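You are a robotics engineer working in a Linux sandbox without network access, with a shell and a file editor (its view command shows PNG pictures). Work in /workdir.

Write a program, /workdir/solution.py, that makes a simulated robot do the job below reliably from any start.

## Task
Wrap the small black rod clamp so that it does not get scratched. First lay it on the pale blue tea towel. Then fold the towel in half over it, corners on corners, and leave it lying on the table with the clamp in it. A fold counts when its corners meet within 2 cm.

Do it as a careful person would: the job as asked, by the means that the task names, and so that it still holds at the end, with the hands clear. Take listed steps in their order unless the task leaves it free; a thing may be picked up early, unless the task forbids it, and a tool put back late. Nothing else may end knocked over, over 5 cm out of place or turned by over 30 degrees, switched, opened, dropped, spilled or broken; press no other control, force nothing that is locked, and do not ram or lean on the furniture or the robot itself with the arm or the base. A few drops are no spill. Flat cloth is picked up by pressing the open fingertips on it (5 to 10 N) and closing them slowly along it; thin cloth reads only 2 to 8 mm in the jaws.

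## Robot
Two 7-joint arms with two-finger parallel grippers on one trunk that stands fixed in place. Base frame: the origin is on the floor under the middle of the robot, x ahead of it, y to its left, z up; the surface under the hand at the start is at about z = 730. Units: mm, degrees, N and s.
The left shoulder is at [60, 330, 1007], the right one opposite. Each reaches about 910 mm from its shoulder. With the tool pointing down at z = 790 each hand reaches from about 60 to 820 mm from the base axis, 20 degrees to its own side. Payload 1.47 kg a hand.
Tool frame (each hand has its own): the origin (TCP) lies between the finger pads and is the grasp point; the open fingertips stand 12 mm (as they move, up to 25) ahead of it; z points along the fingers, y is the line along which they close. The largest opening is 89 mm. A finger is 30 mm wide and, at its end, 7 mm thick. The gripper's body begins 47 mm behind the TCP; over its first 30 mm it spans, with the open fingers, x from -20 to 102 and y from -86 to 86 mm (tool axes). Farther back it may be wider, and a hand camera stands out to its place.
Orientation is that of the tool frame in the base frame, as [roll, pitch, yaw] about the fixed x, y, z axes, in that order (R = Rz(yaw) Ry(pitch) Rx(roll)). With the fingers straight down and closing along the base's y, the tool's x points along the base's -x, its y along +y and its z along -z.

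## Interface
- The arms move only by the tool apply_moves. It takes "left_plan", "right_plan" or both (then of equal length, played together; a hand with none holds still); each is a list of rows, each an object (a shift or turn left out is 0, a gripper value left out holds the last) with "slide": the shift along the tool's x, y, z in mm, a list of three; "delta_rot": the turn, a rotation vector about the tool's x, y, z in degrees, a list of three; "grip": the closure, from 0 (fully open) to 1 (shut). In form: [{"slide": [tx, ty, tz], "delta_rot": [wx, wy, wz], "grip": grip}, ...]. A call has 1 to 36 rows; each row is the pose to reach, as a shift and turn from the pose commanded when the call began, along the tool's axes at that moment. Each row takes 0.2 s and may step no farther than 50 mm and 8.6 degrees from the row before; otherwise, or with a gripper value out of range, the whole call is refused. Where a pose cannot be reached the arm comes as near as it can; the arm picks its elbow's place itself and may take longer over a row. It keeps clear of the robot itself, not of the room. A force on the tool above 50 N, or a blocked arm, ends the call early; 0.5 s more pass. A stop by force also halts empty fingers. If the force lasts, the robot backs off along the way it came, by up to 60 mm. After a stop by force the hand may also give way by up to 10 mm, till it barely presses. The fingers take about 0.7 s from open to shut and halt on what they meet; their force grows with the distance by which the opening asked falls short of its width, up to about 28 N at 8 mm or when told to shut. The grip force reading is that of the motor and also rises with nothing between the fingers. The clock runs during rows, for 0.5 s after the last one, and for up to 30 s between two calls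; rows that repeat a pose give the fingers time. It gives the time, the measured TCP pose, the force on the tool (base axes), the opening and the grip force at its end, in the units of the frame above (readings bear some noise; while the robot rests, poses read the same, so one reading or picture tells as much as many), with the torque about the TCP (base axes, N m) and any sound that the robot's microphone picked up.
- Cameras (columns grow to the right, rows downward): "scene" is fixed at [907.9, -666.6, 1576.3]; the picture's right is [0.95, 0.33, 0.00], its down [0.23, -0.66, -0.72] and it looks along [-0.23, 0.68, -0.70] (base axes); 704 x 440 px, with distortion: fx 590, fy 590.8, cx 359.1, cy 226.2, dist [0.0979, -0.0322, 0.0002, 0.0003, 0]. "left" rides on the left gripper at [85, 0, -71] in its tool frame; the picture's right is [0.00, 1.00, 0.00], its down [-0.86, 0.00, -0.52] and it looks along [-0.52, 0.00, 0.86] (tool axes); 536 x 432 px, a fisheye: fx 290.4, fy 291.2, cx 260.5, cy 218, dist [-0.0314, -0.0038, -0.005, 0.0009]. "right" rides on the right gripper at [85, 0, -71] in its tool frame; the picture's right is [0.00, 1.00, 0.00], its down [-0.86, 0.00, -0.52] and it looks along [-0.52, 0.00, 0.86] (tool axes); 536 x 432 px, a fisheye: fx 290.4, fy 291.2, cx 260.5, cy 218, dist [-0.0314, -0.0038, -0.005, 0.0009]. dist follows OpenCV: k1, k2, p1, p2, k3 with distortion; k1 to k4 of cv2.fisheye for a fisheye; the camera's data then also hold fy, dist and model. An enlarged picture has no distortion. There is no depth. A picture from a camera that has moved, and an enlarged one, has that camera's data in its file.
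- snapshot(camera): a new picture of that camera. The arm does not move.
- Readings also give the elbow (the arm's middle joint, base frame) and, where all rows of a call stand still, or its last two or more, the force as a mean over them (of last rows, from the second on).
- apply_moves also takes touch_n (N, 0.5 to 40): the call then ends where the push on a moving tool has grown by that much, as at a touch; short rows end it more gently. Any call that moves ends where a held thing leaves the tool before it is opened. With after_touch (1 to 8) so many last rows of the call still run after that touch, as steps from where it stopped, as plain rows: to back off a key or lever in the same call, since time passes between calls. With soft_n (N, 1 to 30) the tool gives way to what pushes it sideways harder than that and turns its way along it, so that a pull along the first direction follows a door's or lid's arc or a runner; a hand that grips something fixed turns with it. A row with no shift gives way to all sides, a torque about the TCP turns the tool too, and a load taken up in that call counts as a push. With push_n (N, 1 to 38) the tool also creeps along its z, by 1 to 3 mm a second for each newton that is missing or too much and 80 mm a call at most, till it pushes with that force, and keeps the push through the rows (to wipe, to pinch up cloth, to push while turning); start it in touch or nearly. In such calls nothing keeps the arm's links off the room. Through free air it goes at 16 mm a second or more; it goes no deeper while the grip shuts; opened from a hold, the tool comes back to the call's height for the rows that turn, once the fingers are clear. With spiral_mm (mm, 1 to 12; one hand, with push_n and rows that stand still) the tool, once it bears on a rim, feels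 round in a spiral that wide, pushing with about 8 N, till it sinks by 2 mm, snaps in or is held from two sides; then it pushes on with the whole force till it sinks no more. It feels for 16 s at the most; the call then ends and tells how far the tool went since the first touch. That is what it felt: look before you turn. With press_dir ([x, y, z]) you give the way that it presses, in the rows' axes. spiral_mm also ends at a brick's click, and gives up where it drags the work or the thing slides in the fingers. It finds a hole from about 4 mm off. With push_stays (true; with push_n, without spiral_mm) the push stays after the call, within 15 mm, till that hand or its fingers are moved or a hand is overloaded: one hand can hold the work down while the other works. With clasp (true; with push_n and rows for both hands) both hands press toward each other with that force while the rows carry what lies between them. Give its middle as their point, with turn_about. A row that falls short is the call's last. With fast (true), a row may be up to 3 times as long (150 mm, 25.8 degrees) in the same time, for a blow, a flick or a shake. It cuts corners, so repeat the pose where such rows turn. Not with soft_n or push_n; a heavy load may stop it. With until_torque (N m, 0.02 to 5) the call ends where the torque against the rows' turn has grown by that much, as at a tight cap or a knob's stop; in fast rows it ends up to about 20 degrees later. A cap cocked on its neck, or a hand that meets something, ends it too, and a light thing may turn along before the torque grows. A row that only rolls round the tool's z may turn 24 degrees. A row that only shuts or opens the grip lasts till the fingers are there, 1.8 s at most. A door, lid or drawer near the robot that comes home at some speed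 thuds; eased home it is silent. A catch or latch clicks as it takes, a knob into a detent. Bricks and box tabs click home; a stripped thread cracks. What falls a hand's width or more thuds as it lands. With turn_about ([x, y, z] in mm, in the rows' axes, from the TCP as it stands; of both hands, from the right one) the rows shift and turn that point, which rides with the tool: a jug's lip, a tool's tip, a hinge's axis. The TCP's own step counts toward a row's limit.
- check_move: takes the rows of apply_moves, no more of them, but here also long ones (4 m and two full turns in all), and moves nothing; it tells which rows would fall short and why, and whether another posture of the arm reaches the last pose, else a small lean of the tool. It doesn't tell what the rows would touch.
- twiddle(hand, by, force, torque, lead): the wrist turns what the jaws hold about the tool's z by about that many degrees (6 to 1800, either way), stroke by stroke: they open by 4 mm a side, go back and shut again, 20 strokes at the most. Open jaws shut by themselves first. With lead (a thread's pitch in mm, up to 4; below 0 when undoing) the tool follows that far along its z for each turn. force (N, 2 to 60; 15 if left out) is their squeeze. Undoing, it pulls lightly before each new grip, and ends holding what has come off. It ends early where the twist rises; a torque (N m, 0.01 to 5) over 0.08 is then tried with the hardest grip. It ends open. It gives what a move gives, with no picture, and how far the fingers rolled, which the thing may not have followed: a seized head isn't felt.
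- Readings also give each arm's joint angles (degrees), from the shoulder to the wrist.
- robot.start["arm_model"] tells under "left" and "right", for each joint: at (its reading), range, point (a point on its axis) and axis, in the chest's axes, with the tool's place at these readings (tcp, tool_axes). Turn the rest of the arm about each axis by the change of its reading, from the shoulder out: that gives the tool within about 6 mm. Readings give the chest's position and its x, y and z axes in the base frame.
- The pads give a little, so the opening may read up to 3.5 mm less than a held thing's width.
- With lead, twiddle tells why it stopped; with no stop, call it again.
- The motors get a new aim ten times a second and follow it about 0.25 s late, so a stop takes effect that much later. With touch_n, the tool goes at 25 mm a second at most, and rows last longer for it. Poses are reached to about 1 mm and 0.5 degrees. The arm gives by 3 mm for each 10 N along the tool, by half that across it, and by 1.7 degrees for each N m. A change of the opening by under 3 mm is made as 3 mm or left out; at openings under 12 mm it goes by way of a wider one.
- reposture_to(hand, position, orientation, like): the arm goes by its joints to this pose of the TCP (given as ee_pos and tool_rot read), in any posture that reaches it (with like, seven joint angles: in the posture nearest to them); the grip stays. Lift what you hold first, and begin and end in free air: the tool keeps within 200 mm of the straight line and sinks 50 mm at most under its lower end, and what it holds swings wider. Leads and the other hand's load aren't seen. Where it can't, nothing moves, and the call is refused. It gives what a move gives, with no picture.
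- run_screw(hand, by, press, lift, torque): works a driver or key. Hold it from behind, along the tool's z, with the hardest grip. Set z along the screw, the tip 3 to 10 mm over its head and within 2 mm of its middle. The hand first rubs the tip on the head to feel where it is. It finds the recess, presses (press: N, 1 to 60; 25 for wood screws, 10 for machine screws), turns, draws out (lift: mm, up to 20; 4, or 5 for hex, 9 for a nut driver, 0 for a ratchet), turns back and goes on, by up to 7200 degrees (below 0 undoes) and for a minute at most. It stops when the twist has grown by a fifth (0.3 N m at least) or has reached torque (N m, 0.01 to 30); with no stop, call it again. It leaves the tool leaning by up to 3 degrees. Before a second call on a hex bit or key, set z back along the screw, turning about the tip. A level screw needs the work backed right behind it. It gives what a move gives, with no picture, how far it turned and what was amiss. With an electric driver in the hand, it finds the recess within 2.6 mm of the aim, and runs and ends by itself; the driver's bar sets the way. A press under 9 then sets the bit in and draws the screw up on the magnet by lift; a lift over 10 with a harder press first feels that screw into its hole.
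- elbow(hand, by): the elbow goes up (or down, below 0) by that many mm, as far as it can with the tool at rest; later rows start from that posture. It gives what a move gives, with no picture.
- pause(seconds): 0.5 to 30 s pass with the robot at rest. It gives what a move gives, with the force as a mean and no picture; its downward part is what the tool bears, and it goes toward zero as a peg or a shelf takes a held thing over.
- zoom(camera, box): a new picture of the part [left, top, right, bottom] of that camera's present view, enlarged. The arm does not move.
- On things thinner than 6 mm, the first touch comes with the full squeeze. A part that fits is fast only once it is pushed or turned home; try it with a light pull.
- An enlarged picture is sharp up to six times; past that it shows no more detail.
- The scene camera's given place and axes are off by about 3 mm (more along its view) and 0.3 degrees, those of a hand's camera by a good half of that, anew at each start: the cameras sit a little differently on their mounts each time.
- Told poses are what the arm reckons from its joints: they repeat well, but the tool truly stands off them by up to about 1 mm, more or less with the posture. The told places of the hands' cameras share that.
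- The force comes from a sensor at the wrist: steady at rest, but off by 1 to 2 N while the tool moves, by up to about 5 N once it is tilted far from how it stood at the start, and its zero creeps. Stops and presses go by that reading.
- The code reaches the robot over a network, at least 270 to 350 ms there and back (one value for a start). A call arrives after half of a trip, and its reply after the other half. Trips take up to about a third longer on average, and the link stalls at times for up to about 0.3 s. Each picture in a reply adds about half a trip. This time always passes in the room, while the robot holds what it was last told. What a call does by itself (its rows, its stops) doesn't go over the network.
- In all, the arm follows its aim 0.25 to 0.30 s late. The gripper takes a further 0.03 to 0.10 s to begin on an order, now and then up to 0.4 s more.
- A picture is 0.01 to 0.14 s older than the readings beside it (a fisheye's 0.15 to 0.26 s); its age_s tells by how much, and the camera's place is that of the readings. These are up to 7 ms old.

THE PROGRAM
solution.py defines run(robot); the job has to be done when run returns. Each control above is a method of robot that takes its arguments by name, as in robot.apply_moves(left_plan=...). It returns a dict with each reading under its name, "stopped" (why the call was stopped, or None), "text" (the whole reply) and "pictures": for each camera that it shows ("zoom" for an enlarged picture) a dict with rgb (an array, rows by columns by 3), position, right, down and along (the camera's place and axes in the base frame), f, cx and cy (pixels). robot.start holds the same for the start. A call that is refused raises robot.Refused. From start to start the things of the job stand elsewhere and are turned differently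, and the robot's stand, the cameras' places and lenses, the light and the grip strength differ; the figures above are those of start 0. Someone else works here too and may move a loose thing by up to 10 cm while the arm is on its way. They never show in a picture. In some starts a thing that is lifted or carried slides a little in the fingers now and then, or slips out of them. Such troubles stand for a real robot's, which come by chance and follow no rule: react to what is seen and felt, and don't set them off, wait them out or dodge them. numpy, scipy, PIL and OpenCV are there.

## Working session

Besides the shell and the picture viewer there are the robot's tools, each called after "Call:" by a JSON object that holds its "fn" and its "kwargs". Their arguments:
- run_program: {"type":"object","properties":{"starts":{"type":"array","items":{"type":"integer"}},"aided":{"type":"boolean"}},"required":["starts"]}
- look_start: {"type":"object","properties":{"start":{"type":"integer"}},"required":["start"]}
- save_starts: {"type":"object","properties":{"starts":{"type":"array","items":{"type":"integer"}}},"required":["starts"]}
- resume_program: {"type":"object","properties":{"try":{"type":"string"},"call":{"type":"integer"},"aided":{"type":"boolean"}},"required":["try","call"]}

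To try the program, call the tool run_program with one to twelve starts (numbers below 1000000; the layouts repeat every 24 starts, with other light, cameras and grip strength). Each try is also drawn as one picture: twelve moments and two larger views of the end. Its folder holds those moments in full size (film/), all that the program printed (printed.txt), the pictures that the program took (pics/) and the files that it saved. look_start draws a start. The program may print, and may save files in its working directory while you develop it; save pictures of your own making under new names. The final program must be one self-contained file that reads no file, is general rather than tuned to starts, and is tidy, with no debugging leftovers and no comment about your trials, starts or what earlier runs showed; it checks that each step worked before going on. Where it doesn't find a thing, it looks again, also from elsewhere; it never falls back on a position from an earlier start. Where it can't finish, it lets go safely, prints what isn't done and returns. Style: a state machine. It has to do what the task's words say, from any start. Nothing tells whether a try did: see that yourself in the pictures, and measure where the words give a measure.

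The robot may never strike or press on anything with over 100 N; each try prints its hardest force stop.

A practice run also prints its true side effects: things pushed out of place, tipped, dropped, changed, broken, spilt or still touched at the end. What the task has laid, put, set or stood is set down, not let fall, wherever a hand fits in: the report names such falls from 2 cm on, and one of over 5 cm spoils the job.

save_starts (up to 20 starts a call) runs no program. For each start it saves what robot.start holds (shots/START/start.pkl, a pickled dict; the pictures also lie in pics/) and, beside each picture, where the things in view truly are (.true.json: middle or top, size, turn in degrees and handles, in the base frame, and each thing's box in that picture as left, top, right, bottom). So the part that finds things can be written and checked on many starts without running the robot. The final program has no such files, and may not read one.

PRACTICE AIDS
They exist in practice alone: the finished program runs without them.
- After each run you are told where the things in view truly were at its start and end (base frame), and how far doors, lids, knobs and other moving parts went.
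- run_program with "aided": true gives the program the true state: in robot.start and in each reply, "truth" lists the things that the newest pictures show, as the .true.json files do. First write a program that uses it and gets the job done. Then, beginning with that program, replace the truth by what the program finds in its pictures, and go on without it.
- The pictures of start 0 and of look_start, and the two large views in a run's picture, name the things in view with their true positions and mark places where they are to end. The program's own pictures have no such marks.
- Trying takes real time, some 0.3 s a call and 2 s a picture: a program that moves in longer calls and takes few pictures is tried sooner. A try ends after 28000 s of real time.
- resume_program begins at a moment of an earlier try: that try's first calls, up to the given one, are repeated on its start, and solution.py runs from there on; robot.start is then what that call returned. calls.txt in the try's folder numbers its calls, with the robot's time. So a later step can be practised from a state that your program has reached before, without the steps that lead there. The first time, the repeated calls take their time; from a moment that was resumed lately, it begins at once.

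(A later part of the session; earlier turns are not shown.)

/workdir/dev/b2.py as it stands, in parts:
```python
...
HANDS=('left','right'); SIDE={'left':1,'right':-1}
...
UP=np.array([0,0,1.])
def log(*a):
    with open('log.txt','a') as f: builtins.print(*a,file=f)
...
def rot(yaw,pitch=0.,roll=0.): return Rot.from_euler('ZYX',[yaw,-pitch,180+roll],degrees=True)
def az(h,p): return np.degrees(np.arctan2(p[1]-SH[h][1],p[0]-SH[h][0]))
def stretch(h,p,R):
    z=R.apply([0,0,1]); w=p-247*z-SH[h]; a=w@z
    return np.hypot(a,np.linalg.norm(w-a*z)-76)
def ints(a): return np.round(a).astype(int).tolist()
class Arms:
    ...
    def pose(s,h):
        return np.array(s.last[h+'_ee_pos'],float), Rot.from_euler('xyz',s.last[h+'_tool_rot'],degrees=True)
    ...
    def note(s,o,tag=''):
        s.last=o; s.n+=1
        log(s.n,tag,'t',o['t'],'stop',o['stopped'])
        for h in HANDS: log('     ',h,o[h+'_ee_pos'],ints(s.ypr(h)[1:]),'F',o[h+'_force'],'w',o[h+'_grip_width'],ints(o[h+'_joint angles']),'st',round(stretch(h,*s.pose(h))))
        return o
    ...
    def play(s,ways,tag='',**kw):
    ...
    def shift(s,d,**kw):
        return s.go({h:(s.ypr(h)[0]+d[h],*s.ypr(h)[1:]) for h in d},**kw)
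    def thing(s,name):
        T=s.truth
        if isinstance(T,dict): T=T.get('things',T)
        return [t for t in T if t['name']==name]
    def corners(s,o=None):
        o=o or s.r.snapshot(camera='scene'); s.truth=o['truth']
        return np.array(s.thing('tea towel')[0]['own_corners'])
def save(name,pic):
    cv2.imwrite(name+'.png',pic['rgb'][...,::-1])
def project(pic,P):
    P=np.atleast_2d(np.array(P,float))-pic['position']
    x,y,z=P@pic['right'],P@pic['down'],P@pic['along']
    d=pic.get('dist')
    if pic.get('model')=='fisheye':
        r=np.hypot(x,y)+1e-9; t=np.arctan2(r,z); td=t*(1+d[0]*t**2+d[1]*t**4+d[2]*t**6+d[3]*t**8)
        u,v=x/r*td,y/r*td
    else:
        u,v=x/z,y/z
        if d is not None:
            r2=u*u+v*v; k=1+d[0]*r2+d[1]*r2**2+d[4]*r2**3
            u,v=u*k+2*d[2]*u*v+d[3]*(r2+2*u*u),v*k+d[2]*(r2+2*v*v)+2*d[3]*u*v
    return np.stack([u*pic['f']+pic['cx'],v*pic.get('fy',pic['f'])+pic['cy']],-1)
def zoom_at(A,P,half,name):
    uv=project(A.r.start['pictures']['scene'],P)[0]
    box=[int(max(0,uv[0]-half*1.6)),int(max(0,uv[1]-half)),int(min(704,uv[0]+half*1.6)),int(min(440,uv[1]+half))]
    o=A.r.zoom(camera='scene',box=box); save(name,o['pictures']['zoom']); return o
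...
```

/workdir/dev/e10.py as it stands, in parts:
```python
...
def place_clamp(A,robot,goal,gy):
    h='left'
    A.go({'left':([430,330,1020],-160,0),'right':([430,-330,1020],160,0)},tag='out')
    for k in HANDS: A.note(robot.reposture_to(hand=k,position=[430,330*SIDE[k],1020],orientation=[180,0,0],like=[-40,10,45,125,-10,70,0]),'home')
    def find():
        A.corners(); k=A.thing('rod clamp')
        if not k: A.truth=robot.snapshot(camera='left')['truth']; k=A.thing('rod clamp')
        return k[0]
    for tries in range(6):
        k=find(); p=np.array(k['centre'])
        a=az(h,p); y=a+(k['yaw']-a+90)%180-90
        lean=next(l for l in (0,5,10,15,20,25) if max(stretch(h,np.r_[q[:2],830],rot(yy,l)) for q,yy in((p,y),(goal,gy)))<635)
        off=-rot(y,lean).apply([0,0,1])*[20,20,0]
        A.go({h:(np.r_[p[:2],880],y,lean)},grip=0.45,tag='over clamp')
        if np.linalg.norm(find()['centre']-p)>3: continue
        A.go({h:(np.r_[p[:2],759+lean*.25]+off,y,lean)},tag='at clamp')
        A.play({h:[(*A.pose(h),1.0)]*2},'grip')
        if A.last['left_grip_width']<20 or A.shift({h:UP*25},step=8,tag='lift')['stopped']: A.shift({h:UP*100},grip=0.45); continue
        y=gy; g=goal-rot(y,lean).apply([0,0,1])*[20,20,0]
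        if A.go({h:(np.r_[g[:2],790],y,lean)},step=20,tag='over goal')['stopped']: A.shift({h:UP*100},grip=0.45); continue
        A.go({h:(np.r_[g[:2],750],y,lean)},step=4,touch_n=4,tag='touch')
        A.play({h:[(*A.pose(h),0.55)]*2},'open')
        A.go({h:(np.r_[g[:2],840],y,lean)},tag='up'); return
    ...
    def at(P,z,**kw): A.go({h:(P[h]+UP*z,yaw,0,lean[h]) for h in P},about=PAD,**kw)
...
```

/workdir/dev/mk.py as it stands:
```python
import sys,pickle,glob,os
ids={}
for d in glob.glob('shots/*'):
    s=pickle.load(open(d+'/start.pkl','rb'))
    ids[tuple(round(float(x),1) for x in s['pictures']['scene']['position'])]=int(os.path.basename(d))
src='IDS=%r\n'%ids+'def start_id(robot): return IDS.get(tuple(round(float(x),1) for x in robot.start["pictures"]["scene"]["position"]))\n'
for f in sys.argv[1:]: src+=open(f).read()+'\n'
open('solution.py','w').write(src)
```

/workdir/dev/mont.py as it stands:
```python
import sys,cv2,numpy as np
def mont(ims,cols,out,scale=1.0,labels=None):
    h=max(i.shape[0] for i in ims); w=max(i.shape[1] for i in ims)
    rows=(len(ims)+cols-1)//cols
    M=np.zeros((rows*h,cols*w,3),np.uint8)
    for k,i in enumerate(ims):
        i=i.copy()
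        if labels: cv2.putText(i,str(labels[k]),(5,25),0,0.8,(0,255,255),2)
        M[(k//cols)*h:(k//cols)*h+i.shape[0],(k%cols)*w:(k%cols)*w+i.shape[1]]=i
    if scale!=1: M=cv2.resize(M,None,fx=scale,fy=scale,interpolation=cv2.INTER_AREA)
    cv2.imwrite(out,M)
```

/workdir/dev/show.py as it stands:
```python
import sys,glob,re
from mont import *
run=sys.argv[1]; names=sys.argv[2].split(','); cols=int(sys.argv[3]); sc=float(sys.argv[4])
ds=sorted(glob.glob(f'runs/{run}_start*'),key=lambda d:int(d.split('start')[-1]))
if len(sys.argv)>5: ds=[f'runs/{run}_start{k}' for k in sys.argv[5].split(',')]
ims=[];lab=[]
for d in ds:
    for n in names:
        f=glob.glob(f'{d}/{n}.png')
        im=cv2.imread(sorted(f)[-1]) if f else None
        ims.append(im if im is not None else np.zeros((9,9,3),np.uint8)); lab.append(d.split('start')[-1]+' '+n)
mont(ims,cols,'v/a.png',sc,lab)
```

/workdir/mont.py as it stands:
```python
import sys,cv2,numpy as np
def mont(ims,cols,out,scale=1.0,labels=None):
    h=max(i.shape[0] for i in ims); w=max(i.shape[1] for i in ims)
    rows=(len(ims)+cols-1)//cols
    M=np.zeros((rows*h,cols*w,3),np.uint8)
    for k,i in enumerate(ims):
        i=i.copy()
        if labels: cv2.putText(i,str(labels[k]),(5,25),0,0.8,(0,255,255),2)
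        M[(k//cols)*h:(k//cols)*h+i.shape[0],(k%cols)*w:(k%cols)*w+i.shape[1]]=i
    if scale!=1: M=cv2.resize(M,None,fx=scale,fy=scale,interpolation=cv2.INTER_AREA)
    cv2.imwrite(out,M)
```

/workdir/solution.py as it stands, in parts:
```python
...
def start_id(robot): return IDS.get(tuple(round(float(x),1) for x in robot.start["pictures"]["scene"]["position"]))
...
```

View /workdir/v/a.png

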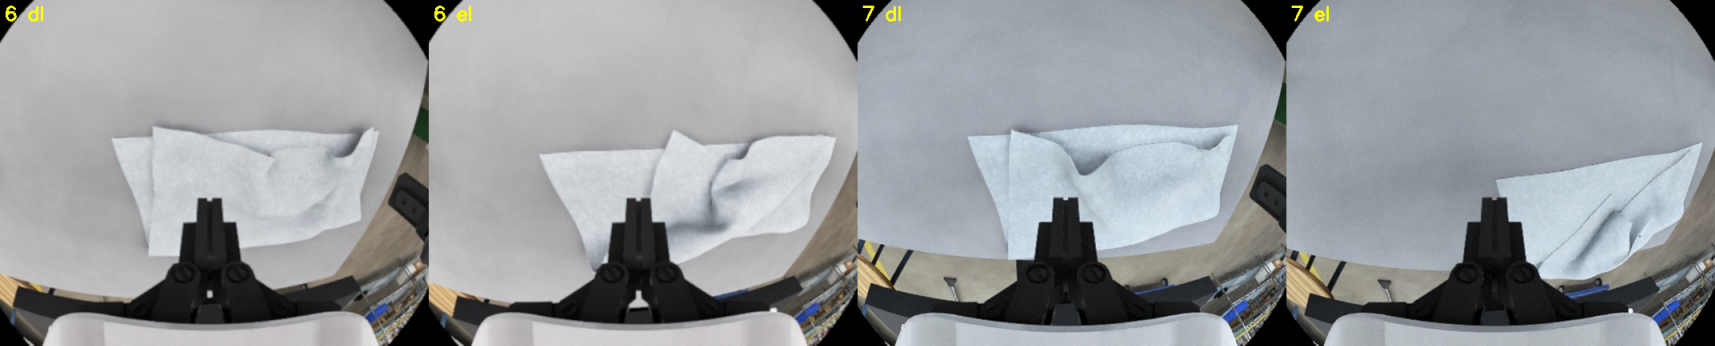

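```bash
cd /workdir && cat > dev/clamp.py <<'EOF'
def place_clamp(A,robot,goal,gy):
    h='left'
    A.go({'left':([430,330,1020],-160,0),'right':([430,-330,1020],160,0)},tag='out')
    for k in HANDS: A.note(robot.reposture_to(hand=k,position=[430,330*SIDE[k],1020],orientation=[180,0,0],like=[-40,10,45,125,-10,70,0]),'home')
    def find():
        A.corners(); k=A.thing('rod clamp')
        if not k: A.truth=robot.snapshot(camera='left')['truth']; k=A.thing('rod clamp')
        return k[0]
    for tries in range(6):
        k=find(); p=np.array(k['centre'])
        a=az(h,p); y=a+(k['yaw']-a+90)%180-90
        lean=next(l for l in (0,5,10,15,20,25) if max(stretch(h,np.r_[q[:2],830],rot(yy,l)) for q,yy in((p,y),(goal,gy)))<625)
        off=-rot(y,lean).apply([0,0,1])*[20,20,0]
        A.go({h:(np.r_[p[:2],850],y,lean)},grip=0.45,tag='over clamp')
        if np.linalg.norm(find()['centre']-p)>3: continue
        A.go({h:(np.r_[p[:2],759+lean*.25]+off,y,lean)},tag='at clamp')
        A.play({h:[(*A.pose(h),1.0)]*2},'grip')
        if A.last['left_grip_width']<20 or A.shift({h:UP*14},step=7,tag='lift')['stopped']: A.shift({h:UP*100},grip=0.45); continue
        y=gy; g=goal-rot(y,lean).apply([0,0,1])*[20,20,0]
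        if A.go({h:(np.r_[g[:2],773+lean*.25],y,lean)},step=20,tag='over goal')['stopped']: A.shift({h:UP*100},grip=0.45); continue
        A.go({h:(np.r_[g[:2],750],y,lean)},step=4,touch_n=4,tag='touch')
        A.play({h:[(*A.pose(h),0.55)]*2},'open')
        A.go({h:(np.r_[g[:2],840],y,lean)},tag='up'); return
def closeup(A,h,P,name,half=70):
    pic=dict(A.r.start['pictures'][h]); p,R=A.pose(h)
    pic.update(position=p+R.apply([85,0,-71]),right=R.apply([0,1,0]),down=R.apply([-.857,0,-.515]),along=R.apply([-.515,0,.857]))
    uv=project(pic,P)[0]; r=290*half/np.linalg.norm(P-pic['position'])
    box=[int(max(0,uv[0]-r*1.24)),int(max(0,uv[1]-r)),int(min(536,uv[0]+r*1.24)),int(min(432,uv[1]+r))]
    try: o=A.r.zoom(camera=h,box=box); save(name,o['pictures']['zoom']); pickle.dump(o['pictures']['zoom'],open(name+'.pkl','wb'))
    except Exception as e: log('zoom failed',e)
EOF
cat > dev/e11.py <<'EOF'
DEF=dict(cu=60,sL=6,WL=38,sR=21,WR=34,t0=43,t1=-32,r1=-35,push=7,lift=45,arc=45,low=6,backL=39,backR=30,slack=6,ow=24,yL=90,yR=-90)
def run(robot):
    A=Arms(robot)
    V=dict(DEF,**VAR[start_id(robot)]); print(VAR[start_id(robot)])
    C=A.corners(robot.start); c=C.mean(0)
    u=(C[0]+C[3]-C[1]-C[2]); u/=np.linalg.norm(u)
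    place_clamp(A,robot,c+u*V['cu'],np.degrees(np.arctan2(u[1],u[0]))-90)
    C=A.corners(); N={'left':C[1],'right':C[2]}
    u=(C[0]+C[3]-C[1]-C[2]); u/=np.linalg.norm(u); v=np.array([-u[1],u[0],0]); yaw=np.degrees(np.arctan2(u[1],u[0]))
    B=np.stack([u,v,UP]); S=SIDE; L,Rr=HANDS
    f=lambda M:str(ints(np.array(M)@B.T)).replace(' ','').replace('[[','').replace(']]','').replace('],[','|')
    err=lambda K:f([K[1]-K[0],K[2]-K[3]])
    width=lambda:[A.last[h+'_grip_width'] for h in HANDS]
    inw={h:(u-v*S[h])/2**.5 for h in HANDS}; outw={h:(u+v*S[h])/2**.5 for h in HANDS}
    TIP={L:np.array([0,0,24.]),Rr:np.array([-15,0,24.])}; W={L:V['WL'],Rr:V['WR']}
    def tip(h): p,R=A.pose(h); return p+R.apply(TIP[h])
    def go(P,O,**kw): A.go({h:(P[h]-rot(*O[h]).apply(TIP[h]),*O[h]) for h in P},**kw)
    def path(P1,O0,O1,n,arc=0,early=1,tag=''):
        P0={h:tip(h) for h in HANDS}; ways={h:[] for h in HANDS}
        for s in np.linspace(0,1,n+1)[1:]:
            for h in HANDS:
                R=rot(*(O0[h]+(O1[h]-O0[h])*min(1,s*early)))
                ways[h].append((P0[h]+(P1[h]-P0[h])*s+UP*arc*np.sin(np.pi*s)-R.apply(TIP[h]),R,None))
        return A.play(ways,tag)
    O0={L:np.array([yaw-135,0,0]),Rr:np.array([yaw+45,V['t0'],0])}
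    G={L:N[L]+inw[L]*(V['sL']+W[L]/2),Rr:N[Rr]+inw[Rr]*V['sR']}
    go({h:G[h]+UP*130 for h in HANDS},{L:O0[L],Rr:O0[Rr]*[1,.3,1]},tag='above')
    go({h:G[h]+UP*100 for h in HANDS},O0,tag='above')
    A.play({h:[(*A.pose(h),1-W[h]/89)] for h in HANDS},'width')
    go({h:G[h]+UP*5 for h in HANDS},O0,tag='near')
    for h in HANDS:
        pd=[float(x) for x in A.pose(h)[1].inv().apply(-UP)]
        A.play({h:[(*A.pose(h),None)]*8},push_n=V['push'],press_dir=pd,tag='press')
        sh=inw[L]*W[L]/2 if h==L else np.zeros(3)
        A.play({h:[(A.pose(h)[0]+sh*s,A.pose(h)[1],1-W[h]/89*(1-s)) for s in list(np.linspace(0,1,13)[1:])+[1,1]]},push_n=V['push'],press_dir=pd,tag='close')
    K=A.corners(); print(width(),'moved',f((K-C)[1:3]),end=' ')
    for h in HANDS: closeup(A,h,tip(h),'a'+h[0],55)
    O1={L:O0[L]+[V['yL']/4,0,0],Rr:np.array([yaw+45+V['yR']/4,0,0])}
    mid=(tip(L)+tip(Rr))/2; span=np.linalg.norm((tip(L)-tip(Rr))[:2])
    A.shift({h:UP*15 for h in HANDS},step=5,tag='lift')
    path({h:tip(h)+UP*(V['lift']-15) for h in HANDS},O0,O1,10,tag='pitch')
    K=A.corners()
    if min(width())<0.3: print('lost',width()); return
    O2={L:O0[L]+[V['yL'],0,V['r1']],Rr:np.array([yaw+45+V['yR'],V['t1'],0])}
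    def ends(K):
        return {L:np.r_[(K[0]-outw[L]*V['backL'])[:2],731+V['low']+4],Rr:np.r_[(K[3]-outw[Rr]*V['backR'])[:2],731+V['low']+30*np.sin(np.radians(-V['t1']))]}
    E=ends(K)
    drag=next(d for d in range(0,300,5) if max(stretch(h,E[h]-u*(d-5)-rot(*O2[h]).apply(TIP[h]),rot(*O2[h])) for h in HANDS)<630)
    path({h:tip(h)-u*drag for h in HANDS},O1,O1,max(2,drag//12),tag='drag')
    K1=A.corners(); E=ends(K1); log('span',span,np.linalg.norm((E[L]-E[Rr])[:2]))
    path(E,O1,O2,24,V['arc'],1.5,'carry')
    K=A.corners(); print('drag',drag,width(),'held',err(K),end=' '); log('corners',K)
    for h in HANDS: closeup(A,h,tip(h),'b'+h[0])
    ways={h:[] for h in HANDS}
    for w in np.linspace(12,V['ow'],3):
        ways[L].append((A.pose(L)[0]+A.pose(L)[1].apply([0,w/2,0]),A.pose(L)[1],1-w/89)); ways[Rr].append((*A.pose(Rr),1-w/89))
    A.play(ways,'open'); K=A.corners(); print('open',err(K),end=' ')
    A.shift({h:outw[h]*40+UP*15 for h in HANDS},step=6,tag='leave')
    A.shift({h:UP*50 for h in HANDS},step=15,tag='leave')
    K=A.corners(); print('FOLD',err(K)); log('corners',K)
    F={L:K[0],Rr:K[3]}
    A.go({h:(F[h]+UP*100-u*45+v*S[h]*10,yaw,0) for h in HANDS},grip=0,tag='look')
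    for h in HANDS: closeup(A,h,F[h]-outw[h]*40,'c'+h[0],80)
EOF
cat > dev/var.py <<'EOF'
VAR={k:{} for k in range(40)}
VAR[2]=dict(WL=44); VAR[4]=dict(sL=10,WL=36,sR=24,WR=40); VAR[6]=dict(sL=3,WL=42,t0=25); VAR[14]=dict(WL=32,WR=28,sR=18); VAR[17]=dict(t0=52,WL=50); VAR[18]=dict(t0=10,sR=26); VAR[20]=dict(sL=8,WL=40,t0=35,sR=20,WR=30)
EOF
python3 dev/mk.py dev/b2.py dev/var.py dev/clamp.py dev/e11.py
```

```text
(no output)
```

Call:
{"fn": "run_program", "kwargs": {"starts": [0,2,4,6,14,17,18,20], "aided": true}}

```text
start 0: the program ran to its end; ended at 79 s after 42 calls; force stops 0; side effects: none; picture: runs/019_start0/film.png
truly, at the start (base frame, mm): rod clamp middle [397.0, -37.0, 742.0], turned -14.0 degrees; tea towel middle [599.0, -51.0, 731.0], its own corners [[728.0, 129.0, 731.0], [430.0, 79.0, 731.0], [475.0, -222.0, 731.0], [773.0, -171.0, 731.0]], 100% lying open; tea table top top [715.0, 300.0, 730.0], turned -90.0 degrees; mug middle [443.0, 330.0, 777.0], turned -140.0 degrees; mug middle [623.0, 400.0, 777.0], turned -100.0 degrees; flask cup middle [900.0, 400.0, 962.0], turned -90.0 degrees; vacuum flask middle [900.0, 400.0, 856.0], turned -90.0 degrees; mug middle [473.0, 500.0, 777.0], turned 180.0 degrees
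truly, at the end (base frame, mm): rod clamp middle [544.0, -48.0, 743.0], turned -80.0 degrees; tea towel middle [571.0, -54.0, 735.0], its own corners [[609.0, 113.0, 731.0], [601.0, 78.0, 756.0], [671.0, -185.0, 735.0], [652.0, -186.0, 731.0]], 53% lying open; tea table top top [715.0, 300.0, 730.0], turned -90.0 degrees; mug middle [443.0, 330.0, 777.0], turned -140.0 degrees; mug middle [623.0, 400.0, 777.0], turned -100.0 degrees; mug middle [473.0, 500.0, 777.0], turned 180.0 degrees; vacuum flask middle [900.0, 400.0, 856.0], turned -90.0 degrees
{}
[2.3, 2.3] moved 27,-28,-1|7,7,16 drag 105 [2.3, 2.0] held -34,-40,9|-16,11,36 open -32,-53,16|-11,15,43 SHORT leave [1, 8] [571, 655]
FOLD -14,-33,25|19,-2,4

start 2: the program ran to its end; ended at 74 s after 42 calls; force stops 0; side effects: none; picture: runs/019_start2/film.png
truly, at the start (base frame, mm): rod clamp middle [347.0, 319.0, 742.0], turned 28.0 degrees; tea towel middle [549.0, -51.0, 731.0], its own corners [[678.0, 129.0, 731.0], [380.0, 79.0, 731.0], [425.0, -222.0, 731.0], [723.0, -171.0, 731.0]], 100% lying open; tea table top top [665.0, 300.0, 730.0], turned -90.0 degrees; mug middle [470.0, 369.0, 777.0], turned -140.0 degrees; mug middle [650.0, 439.0, 777.0], turned -100.0 degrees; mug middle [500.0, 539.0, 777.0], turned 180.0 degrees
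truly, at the end (base frame, mm): rod clamp middle [546.0, -43.0, 743.0], turned -81.0 degrees; tea towel middle [568.0, -46.0, 736.0], its own corners [[612.0, 119.0, 731.0], [597.0, 88.0, 754.0], [667.0, -176.0, 733.0], [649.0, -181.0, 731.0]], 53% lying open; tea table top top [665.0, 300.0, 730.0], turned -90.0 degrees; mug middle [470.0, 369.0, 777.0], turned -140.0 degrees; mug middle [650.0, 439.0, 777.0], turned -100.0 degrees; vacuum flask middle [850.0, 400.0, 856.0], turned -90.0 degrees; flask cup middle [850.0, 400.0, 962.0], turned -90.0 degrees; mug middle [500.0, 539.0, 777.0], turned 180.0 degrees
truly, parts that move: water cooler cold paddle turns from 0 (shut) to 22 (open) degrees: -0 at the start, -0 to -0 on the way, -0 at the end
{'WL': 44}
[2.4, 2.4] moved 31,-32,-1|7,6,14 drag 55 [2.4, 2.4] held -33,-39,9|-16,9,34 open -38,-47,14|-3,12,27 FOLD -20,-28,23|19,2,2

start 4: the program ran to its end; ended at 81 s after 42 calls; force stops 0; side effects: none; picture: runs/019_start4/film.png
truly, at the start (base frame, mm): rod clamp middle [352.0, 212.0, 742.0], turned 81.0 degrees; tea towel middle [549.0, -101.0, 731.0], its own corners [[678.0, 79.0, 731.0], [380.0, 29.0, 731.0], [425.0, -272.0, 731.0], [723.0, -221.0, 731.0]], 100% lying open; tea table top top [665.0, 250.0, 730.0], turned -90.0 degrees; mug middle [525.0, 280.0, 777.0], turned -140.0 degrees; mug middle [556.0, 450.0, 777.0], turned 180.0 degrees; mug middle [706.0, 350.0, 777.0], turned -100.0 degrees; flask cup middle [850.0, 350.0, 962.0], turned -90.0 degrees; vacuum flask middle [850.0, 350.0, 856.0], turned -90.0 degrees
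truly, at the end (base frame, mm): rod clamp middle [539.0, -93.0, 743.0], turned 100.0 degrees; tea towel middle [560.0, -94.0, 736.0], its own corners [[606.0, 72.0, 731.0], [585.0, 35.0, 755.0], [640.0, -202.0, 768.0], [647.0, -229.0, 731.0]], 51% lying open; tea table top top [665.0, 250.0, 730.0], turned -90.0 degrees; mug middle [525.0, 280.0, 777.0], turned -140.0 degrees; mug middle [706.0, 350.0, 777.0], turned -100.0 degrees; mug middle [556.0, 450.0, 777.0], turned 180.0 degrees; vacuum flask middle [850.0, 350.0, 856.0], turned -90.0 degrees; flask cup middle [850.0, 350.0, 962.0], turned -90.0 degrees
truly, parts that move: water cooler cold paddle turns from 0 (shut) to 22 (open) degrees: -0 at the start, -0 to -0 on the way, -0 at the end
{'sL': 10, 'WL': 36, 'sR': 24, 'WR': 40}
[2.4, 2.4] moved 27,-28,-1|5,3,9 drag 65 [2.4, 2.4] held -40,-37,7|-23,21,42 open -42,-48,15|-9,22,39 FOLD -27,-33,24|-2,28,37

start 6: the program ran to its end; ended at 73 s after 42 calls; force stops 0; side effects: none; picture: runs/019_start6/film.png
truly, at the start (base frame, mm): rod clamp middle [436.0, 205.0, 742.0], turned 155.0 degrees; tea towel middle [549.0, -1.0, 731.0], its own corners [[678.0, 179.0, 731.0], [380.0, 129.0, 731.0], [425.0, -172.0, 731.0], [723.0, -121.0, 731.0]], 100% lying open; tea table top top [665.0, 350.0, 730.0], turned -90.0 degrees; mug middle [569.0, 380.0, 777.0], turned -140.0 degrees; mug middle [599.0, 550.0, 777.0], turned 180.0 degrees; mug middle [749.0, 450.0, 777.0], turned -100.0 degrees; flask cup middle [850.0, 450.0, 962.0], turned -90.0 degrees; vacuum flask middle [850.0, 450.0, 856.0], turned -90.0 degrees
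truly, at the end (base frame, mm): rod clamp middle [569.0, 45.0, 744.0], turned 106.0 degrees; tea towel middle [585.0, -84.0, 734.0], its own corners [[695.0, 52.0, 731.0], [646.0, 34.0, 759.0], [627.0, -241.0, 731.0], [612.0, -240.0, 731.0]], 51% lying open; tea table top top [665.0, 350.0, 730.0], turned -90.0 degrees; mug middle [569.0, 380.0, 777.0], turned -140.0 degrees; mug middle [749.0, 450.0, 777.0], turned -100.0 degrees; vacuum flask middle [850.0, 450.0, 856.0], turned -90.0 degrees
truly, parts that move: water cooler cold paddle turns from 0 (shut) to 22 (open) degrees: -0 at the start, -0 to -0 on the way, -0 at the end
{'sL': 3, 'WL': 42, 't0': 25}
[3.1, 2.0] moved 19,-27,-1|7,8,13 SHORT carry [34, 26] [675, 554]
drag 85 [3.9, 2.0] held -68,-37,22|-42,24,53 open -53,-28,27|-42,49,50 SHORT leave [31, 24] [668, 560]
FOLD -47,-23,28|15,1,0
SHORT look [18, 20] [576, 443]

start 14: the program ran to its end; ended at 88 s after 48 calls; force stops 1, the hardest at 50 N; side effects: none; picture: runs/019_start14/film.png
truly, at the start (base frame, mm): rod clamp middle [370.0, 155.0, 742.0], turned -110.0 degrees; tea towel middle [599.0, -51.0, 731.0], its own corners [[728.0, 129.0, 731.0], [430.0, 79.0, 731.0], [475.0, -222.0, 731.0], [773.0, -171.0, 731.0]], 100% lying open; tea table top top [715.0, 300.0, 730.0], turned -90.0 degrees; mug middle [562.0, 330.0, 777.0], turned -140.0 degrees
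truly, at the end (base frame, mm): rod clamp middle [539.0, -51.0, 743.0], turned -80.0 degrees; tea towel middle [553.0, -52.0, 736.0], its own corners [[607.0, 113.0, 731.0], [581.0, 80.0, 756.0], [638.0, -176.0, 733.0], [646.0, -188.0, 731.0]], 52% lying open; tea table top top [715.0, 300.0, 730.0], turned -90.0 degrees; mug middle [562.0, 330.0, 777.0], turned -140.0 degrees; mug middle [743.0, 400.0, 777.0], turned -100.0 degrees; mug middle [592.0, 500.0, 777.0], turned 180.0 degrees; vacuum flask middle [900.0, 400.0, 856.0], turned -90.0 degrees
truly, parts that move: water cooler cold paddle turns from 0 (shut) to 22 (open) degrees: -0 at the start, -0 to -0 on the way, -0 at the end
{'WL': 32, 'WR': 28, 'sR': 18}
STOP at clamp stopped in row 3 (left hand): the force on the tool passed its limit a
STOP close stopped in row 10 (right hand): the held thing left the tool; the comm
[2.4, 4.0] moved 24,-22,0|7,5,13 drag 115 [2.4, 3.6] held -40,-38,7|-6,13,2 open -40,-36,21|-6,13,2 FOLD -31,-28,25|-6,13,2

start 17: the program ran to its end; ended at 82 s after 42 calls; force stops 0; side effects: none; picture: runs/019_start17/film.png
truly, at the start (base frame, mm): rod clamp middle [441.0, 254.0, 742.0], turned 114.0 degrees; tea towel middle [599.0, -51.0, 731.0], its own corners [[728.0, 129.0, 731.0], [430.0, 79.0, 731.0], [475.0, -222.0, 731.0], [773.0, -171.0, 731.0]], 100% lying open; tea table top top [715.0, 300.0, 730.0], turned -90.0 degrees; mug middle [520.0, 447.0, 777.0], turned -140.0 degrees; water cooler cold paddle middle [835.0, -595.0, 801.0], turned to -0.0 degrees (shut 0.0, open 22.0)
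truly, at the end (base frame, mm): rod clamp middle [537.0, -47.0, 743.0], turned 99.0 degrees; tea towel middle [562.0, -48.0, 736.0], its own corners [[611.0, 114.0, 731.0], [606.0, 99.0, 748.0], [657.0, -177.0, 745.0], [641.0, -187.0, 731.0]], 52% lying open; tea table top top [715.0, 300.0, 730.0], turned -90.0 degrees; mug middle [520.0, 447.0, 777.0], turned -140.0 degrees; mug middle [700.0, 517.0, 777.0], turned -100.0 degrees; vacuum flask middle [900.0, 400.0, 856.0], turned -90.0 degrees
truly, parts that move: water cooler cold paddle turns from 0 (shut) to 22 (open) degrees: -0 at the start, -0 to -0 on the way, -0 at the end
{'t0': 52, 'WL': 50}
[2.9, 2.0] moved 36,-35,-1|4,3,9 drag 115 [2.9, 2.0] held -47,-36,8|-8,20,36 open -45,-49,20|-4,26,40 FOLD -7,-14,17|17,7,14

start 18: the program ran to its end; ended at 78 s after 42 calls; force stops 0; side effects: none; picture: runs/019_start18/film.png
truly, at the start (base frame, mm): rod clamp middle [361.0, 236.0, 742.0], turned -93.0 degrees; tea towel middle [549.0, -51.0, 731.0], its own corners [[678.0, 129.0, 731.0], [380.0, 79.0, 731.0], [425.0, -222.0, 731.0], [723.0, -171.0, 731.0]], 100% lying open; tea table top top [665.0, 300.0, 730.0], turned -90.0 degrees; flask cup middle [850.0, 400.0, 962.0], turned -90.0 degrees; mug middle [470.0, 431.0, 777.0], turned -140.0 degrees; vacuum flask middle [850.0, 400.0, 856.0], turned -90.0 degrees; mug middle [650.0, 501.0, 777.0], turned -100.0 degrees; mug middle [500.0, 601.0, 777.0], turned 180.0 degrees
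truly, at the end (base frame, mm): rod clamp middle [544.0, -47.0, 743.0], turned -78.0 degrees; tea towel middle [576.0, -54.0, 735.0], its own corners [[601.0, 121.0, 731.0], [601.0, 71.0, 756.0], [682.0, -188.0, 731.0], [660.0, -176.0, 731.0]], 53% lying open; tea table top top [665.0, 300.0, 730.0], turned -90.0 degrees; mug middle [470.0, 431.0, 777.0], turned -140.0 degrees; vacuum flask middle [850.0, 400.0, 856.0], turned -90.0 degrees; mug middle [650.0, 501.0, 777.0], turned -100.0 degrees; flask cup middle [850.0, 400.0, 962.0], turned -90.0 degrees
truly, parts that move: water cooler cold paddle turns from 0 (shut) to 22 (open) degrees: -0 at the start, -0 to -0 on the way, -0 at the end
{'t0': 10, 'sR': 26}
[2.3, 2.3] moved 27,-27,-1|2,3,10 SHORT carry [11, 11] [558, 622]
drag 60 [2.3, 2.3] held -28,-57,7|-50,37,49 SHORT open [19, 13] [553, 621]
open -23,-60,11|-55,32,53 SHORT leave [5, 22] [573, 652]
FOLD -8,-49,25|20,-15,0

start 20: the program ran to its end; ended at 85 s after 42 calls; force stops 0; side effects: none; picture: runs/019_start20/film.png
truly, at the start (base frame, mm): rod clamp middle [308.0, 137.0, 742.0], turned 114.0 degrees; tea towel middle [549.0, -101.0, 731.0], its own corners [[678.0, 79.0, 731.0], [380.0, 29.0, 731.0], [425.0, -272.0, 731.0], [723.0, -221.0, 731.0]], 100% lying open; tea table top top [665.0, 250.0, 730.0], turned -90.0 degrees; mug middle [470.0, 250.0, 777.0], turned -140.0 degrees; mug middle [650.0, 320.0, 777.0], turned -100.0 degrees; mug middle [500.0, 421.0, 777.0], turned 180.0 degrees; flask cup middle [850.0, 350.0, 962.0], turned -90.0 degrees; vacuum flask middle [850.0, 350.0, 856.0], turned -90.0 degrees
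truly, at the end (base frame, mm): rod clamp middle [345.0, 133.0, 742.0], turned 134.0 degrees; tea towel middle [571.0, -104.0, 733.0], its own corners [[608.0, 63.0, 731.0], [600.0, 32.0, 757.0], [672.0, -231.0, 731.0], [654.0, -237.0, 731.0]], 54% lying open; tea table top top [665.0, 250.0, 730.0], turned -90.0 degrees; mug middle [470.0, 250.0, 777.0], turned -140.0 degrees; mug middle [650.0, 320.0, 777.0], turned -100.0 degrees; mug middle [500.0, 421.0, 777.0], turned 180.0 degrees; vacuum flask middle [850.0, 350.0, 856.0], turned -90.0 degrees; flask cup middle [850.0, 350.0, 962.0], turned -90.0 degrees
{'sL': 8, 'WL': 40, 't0': 35, 'sR': 20, 'WR': 30}
[2.4, 2.4] moved 30,-29,-1|7,7,17 drag 55 [2.4, 2.4] held -34,-39,10|-21,16,38 open -34,-50,14|-15,27,43 FOLD -13,-29,26|19,3,0
```

```bash
cd /workdir && python3 dev/show.py 019 al,ar,bl,br,cl,cr 6 0.45 0,2,14,17,20
```

```text
(no output)
```

View /workdir/v/a.png

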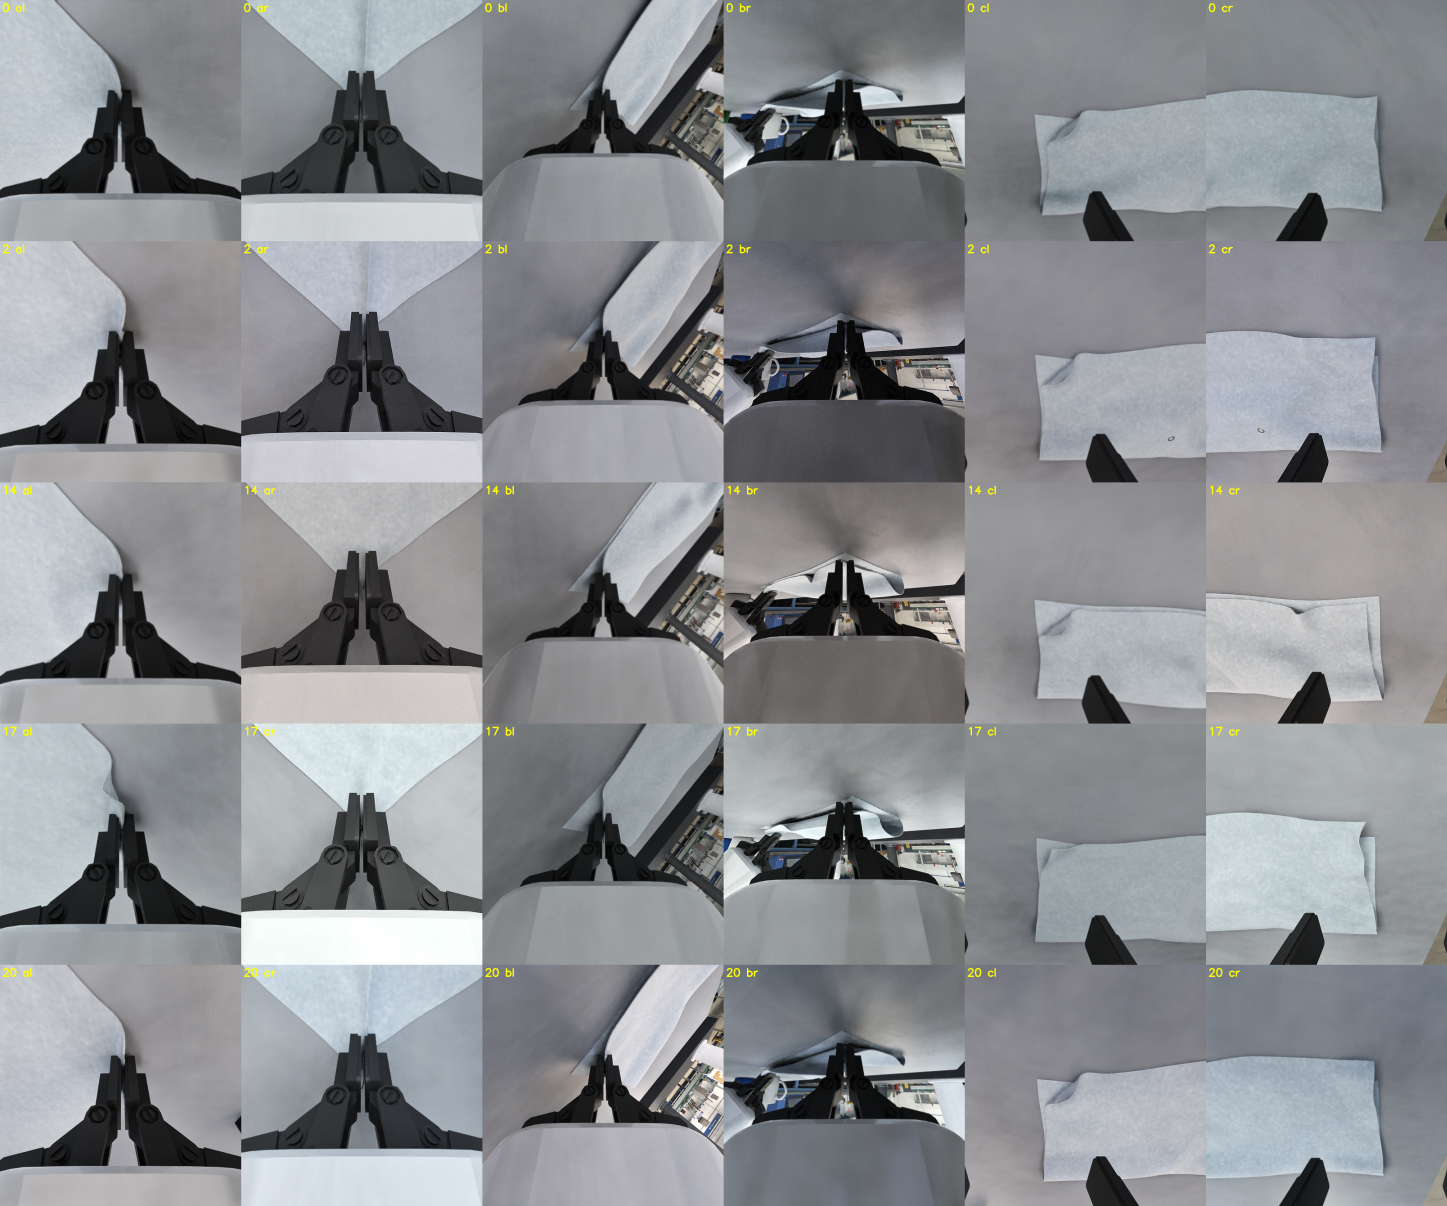

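```bash
cd /workdir && python3 - <<'EOF'
s=open('dev/e11.py').read()
s=s.replace("yL=90,yR=-90)","yL=90,yR=-90,bow=0,duR=-17,duL=0,brush=1)")
s=s.replace("TIP={L:np.array([0,0,24.]),","TIP={L:np.array([-15*V['bow'],0,24.]),")
s=s.replace("    go({h:G[h]+UP*130","    if V['bow']: O0[L]=np.array([yaw-45,V['t0'],0]); G[L]=N[L]+inw[L]*V['sL']\n    go({h:G[h]+UP*130")
s=s.replace("{L:O0[L],Rr:O0[Rr]*[1,.3,1]}","{h:O0[h]*[1,.3,1] for h in HANDS}")
s=s.replace("if h==L else np.zeros(3)","if h==L and not V['bow'] else np.zeros(3)")
s=s.replace("O1={L:O0[L]+[V['yL']/4,0,0],","O1={L:O0[L]*[1,0,0]+[V['yL']/4,0,0],")
s=s.replace("    def ends(K):\n","    if V['bow']: O2[L]=np.array([yaw+45,V['t1'],0])\n    def ends(K):\n")
s=s.replace("(K[0]-outw[L]*V['backL'])[:2],731+V['low']+4]","(K[0]-outw[L]*V['backL']+u*V['duL'])[:2],731+V['low']+(16 if V['bow'] else 4)]")
s=s.replace("(K[3]-outw[Rr]*V['backR'])[:2]","(K[3]-outw[Rr]*V['backR']+u*V['duR'])[:2]")
s=s.replace("apply([0,w/2,0])","apply([0,w/2*(1-V['bow']),0])")
s=s.replace("print('FOLD',err(K)); log('corners',K)\n","""print('FOLD',err(K),end=' '); log('corners',K)
    if V['brush'] and not V['bow']:
        o={L:np.array([yaw-45,0,0])}; at=lambda s,z,**kw: go({L:K[0]-outw[L]*(s+7)+UP*z},o,**kw)
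        at(60,60,grip=1); closeup(A,L,K[0]-outw[L]*25,'dl'); at(60,14); at(16,13,step=6); at(0,3,step=4); print('brushed',err(A.corners()),end=' ')
        A.play({L:[(*A.pose(L),None)]*6},push_n=3,tag='press'); A.shift({L:UP*60},step=10); K=A.corners(); print('END',err(K))
""")
open('dev/e11.py','w').write(s)
EOF
cat > dev/var.py <<'EOF'
VAR={k:{} for k in range(40)}
VAR[0]=dict(bow=1,sL=21,WL=34,backL=30,duL=-17); VAR[2]=dict(bow=1,sL=29,WL=46,backL=36,duL=-17); VAR[4]=dict(bow=1,sL=36,WL=60,backL=42,duL=-17); VAR[12]=dict(bow=1,sL=43,WL=72,backL=48,duL=-17)
VAR[14]=dict(); VAR[17]=dict(WL=50,backL=48); VAR[21]=dict(sL=20,WL=42,backL=56); VAR[9]=dict(sL=16,WL=54,backL=62)
EOF
python3 dev/mk.py dev/b2.py dev/var.py dev/clamp.py dev/e11.py
```

```text
(no output)
```

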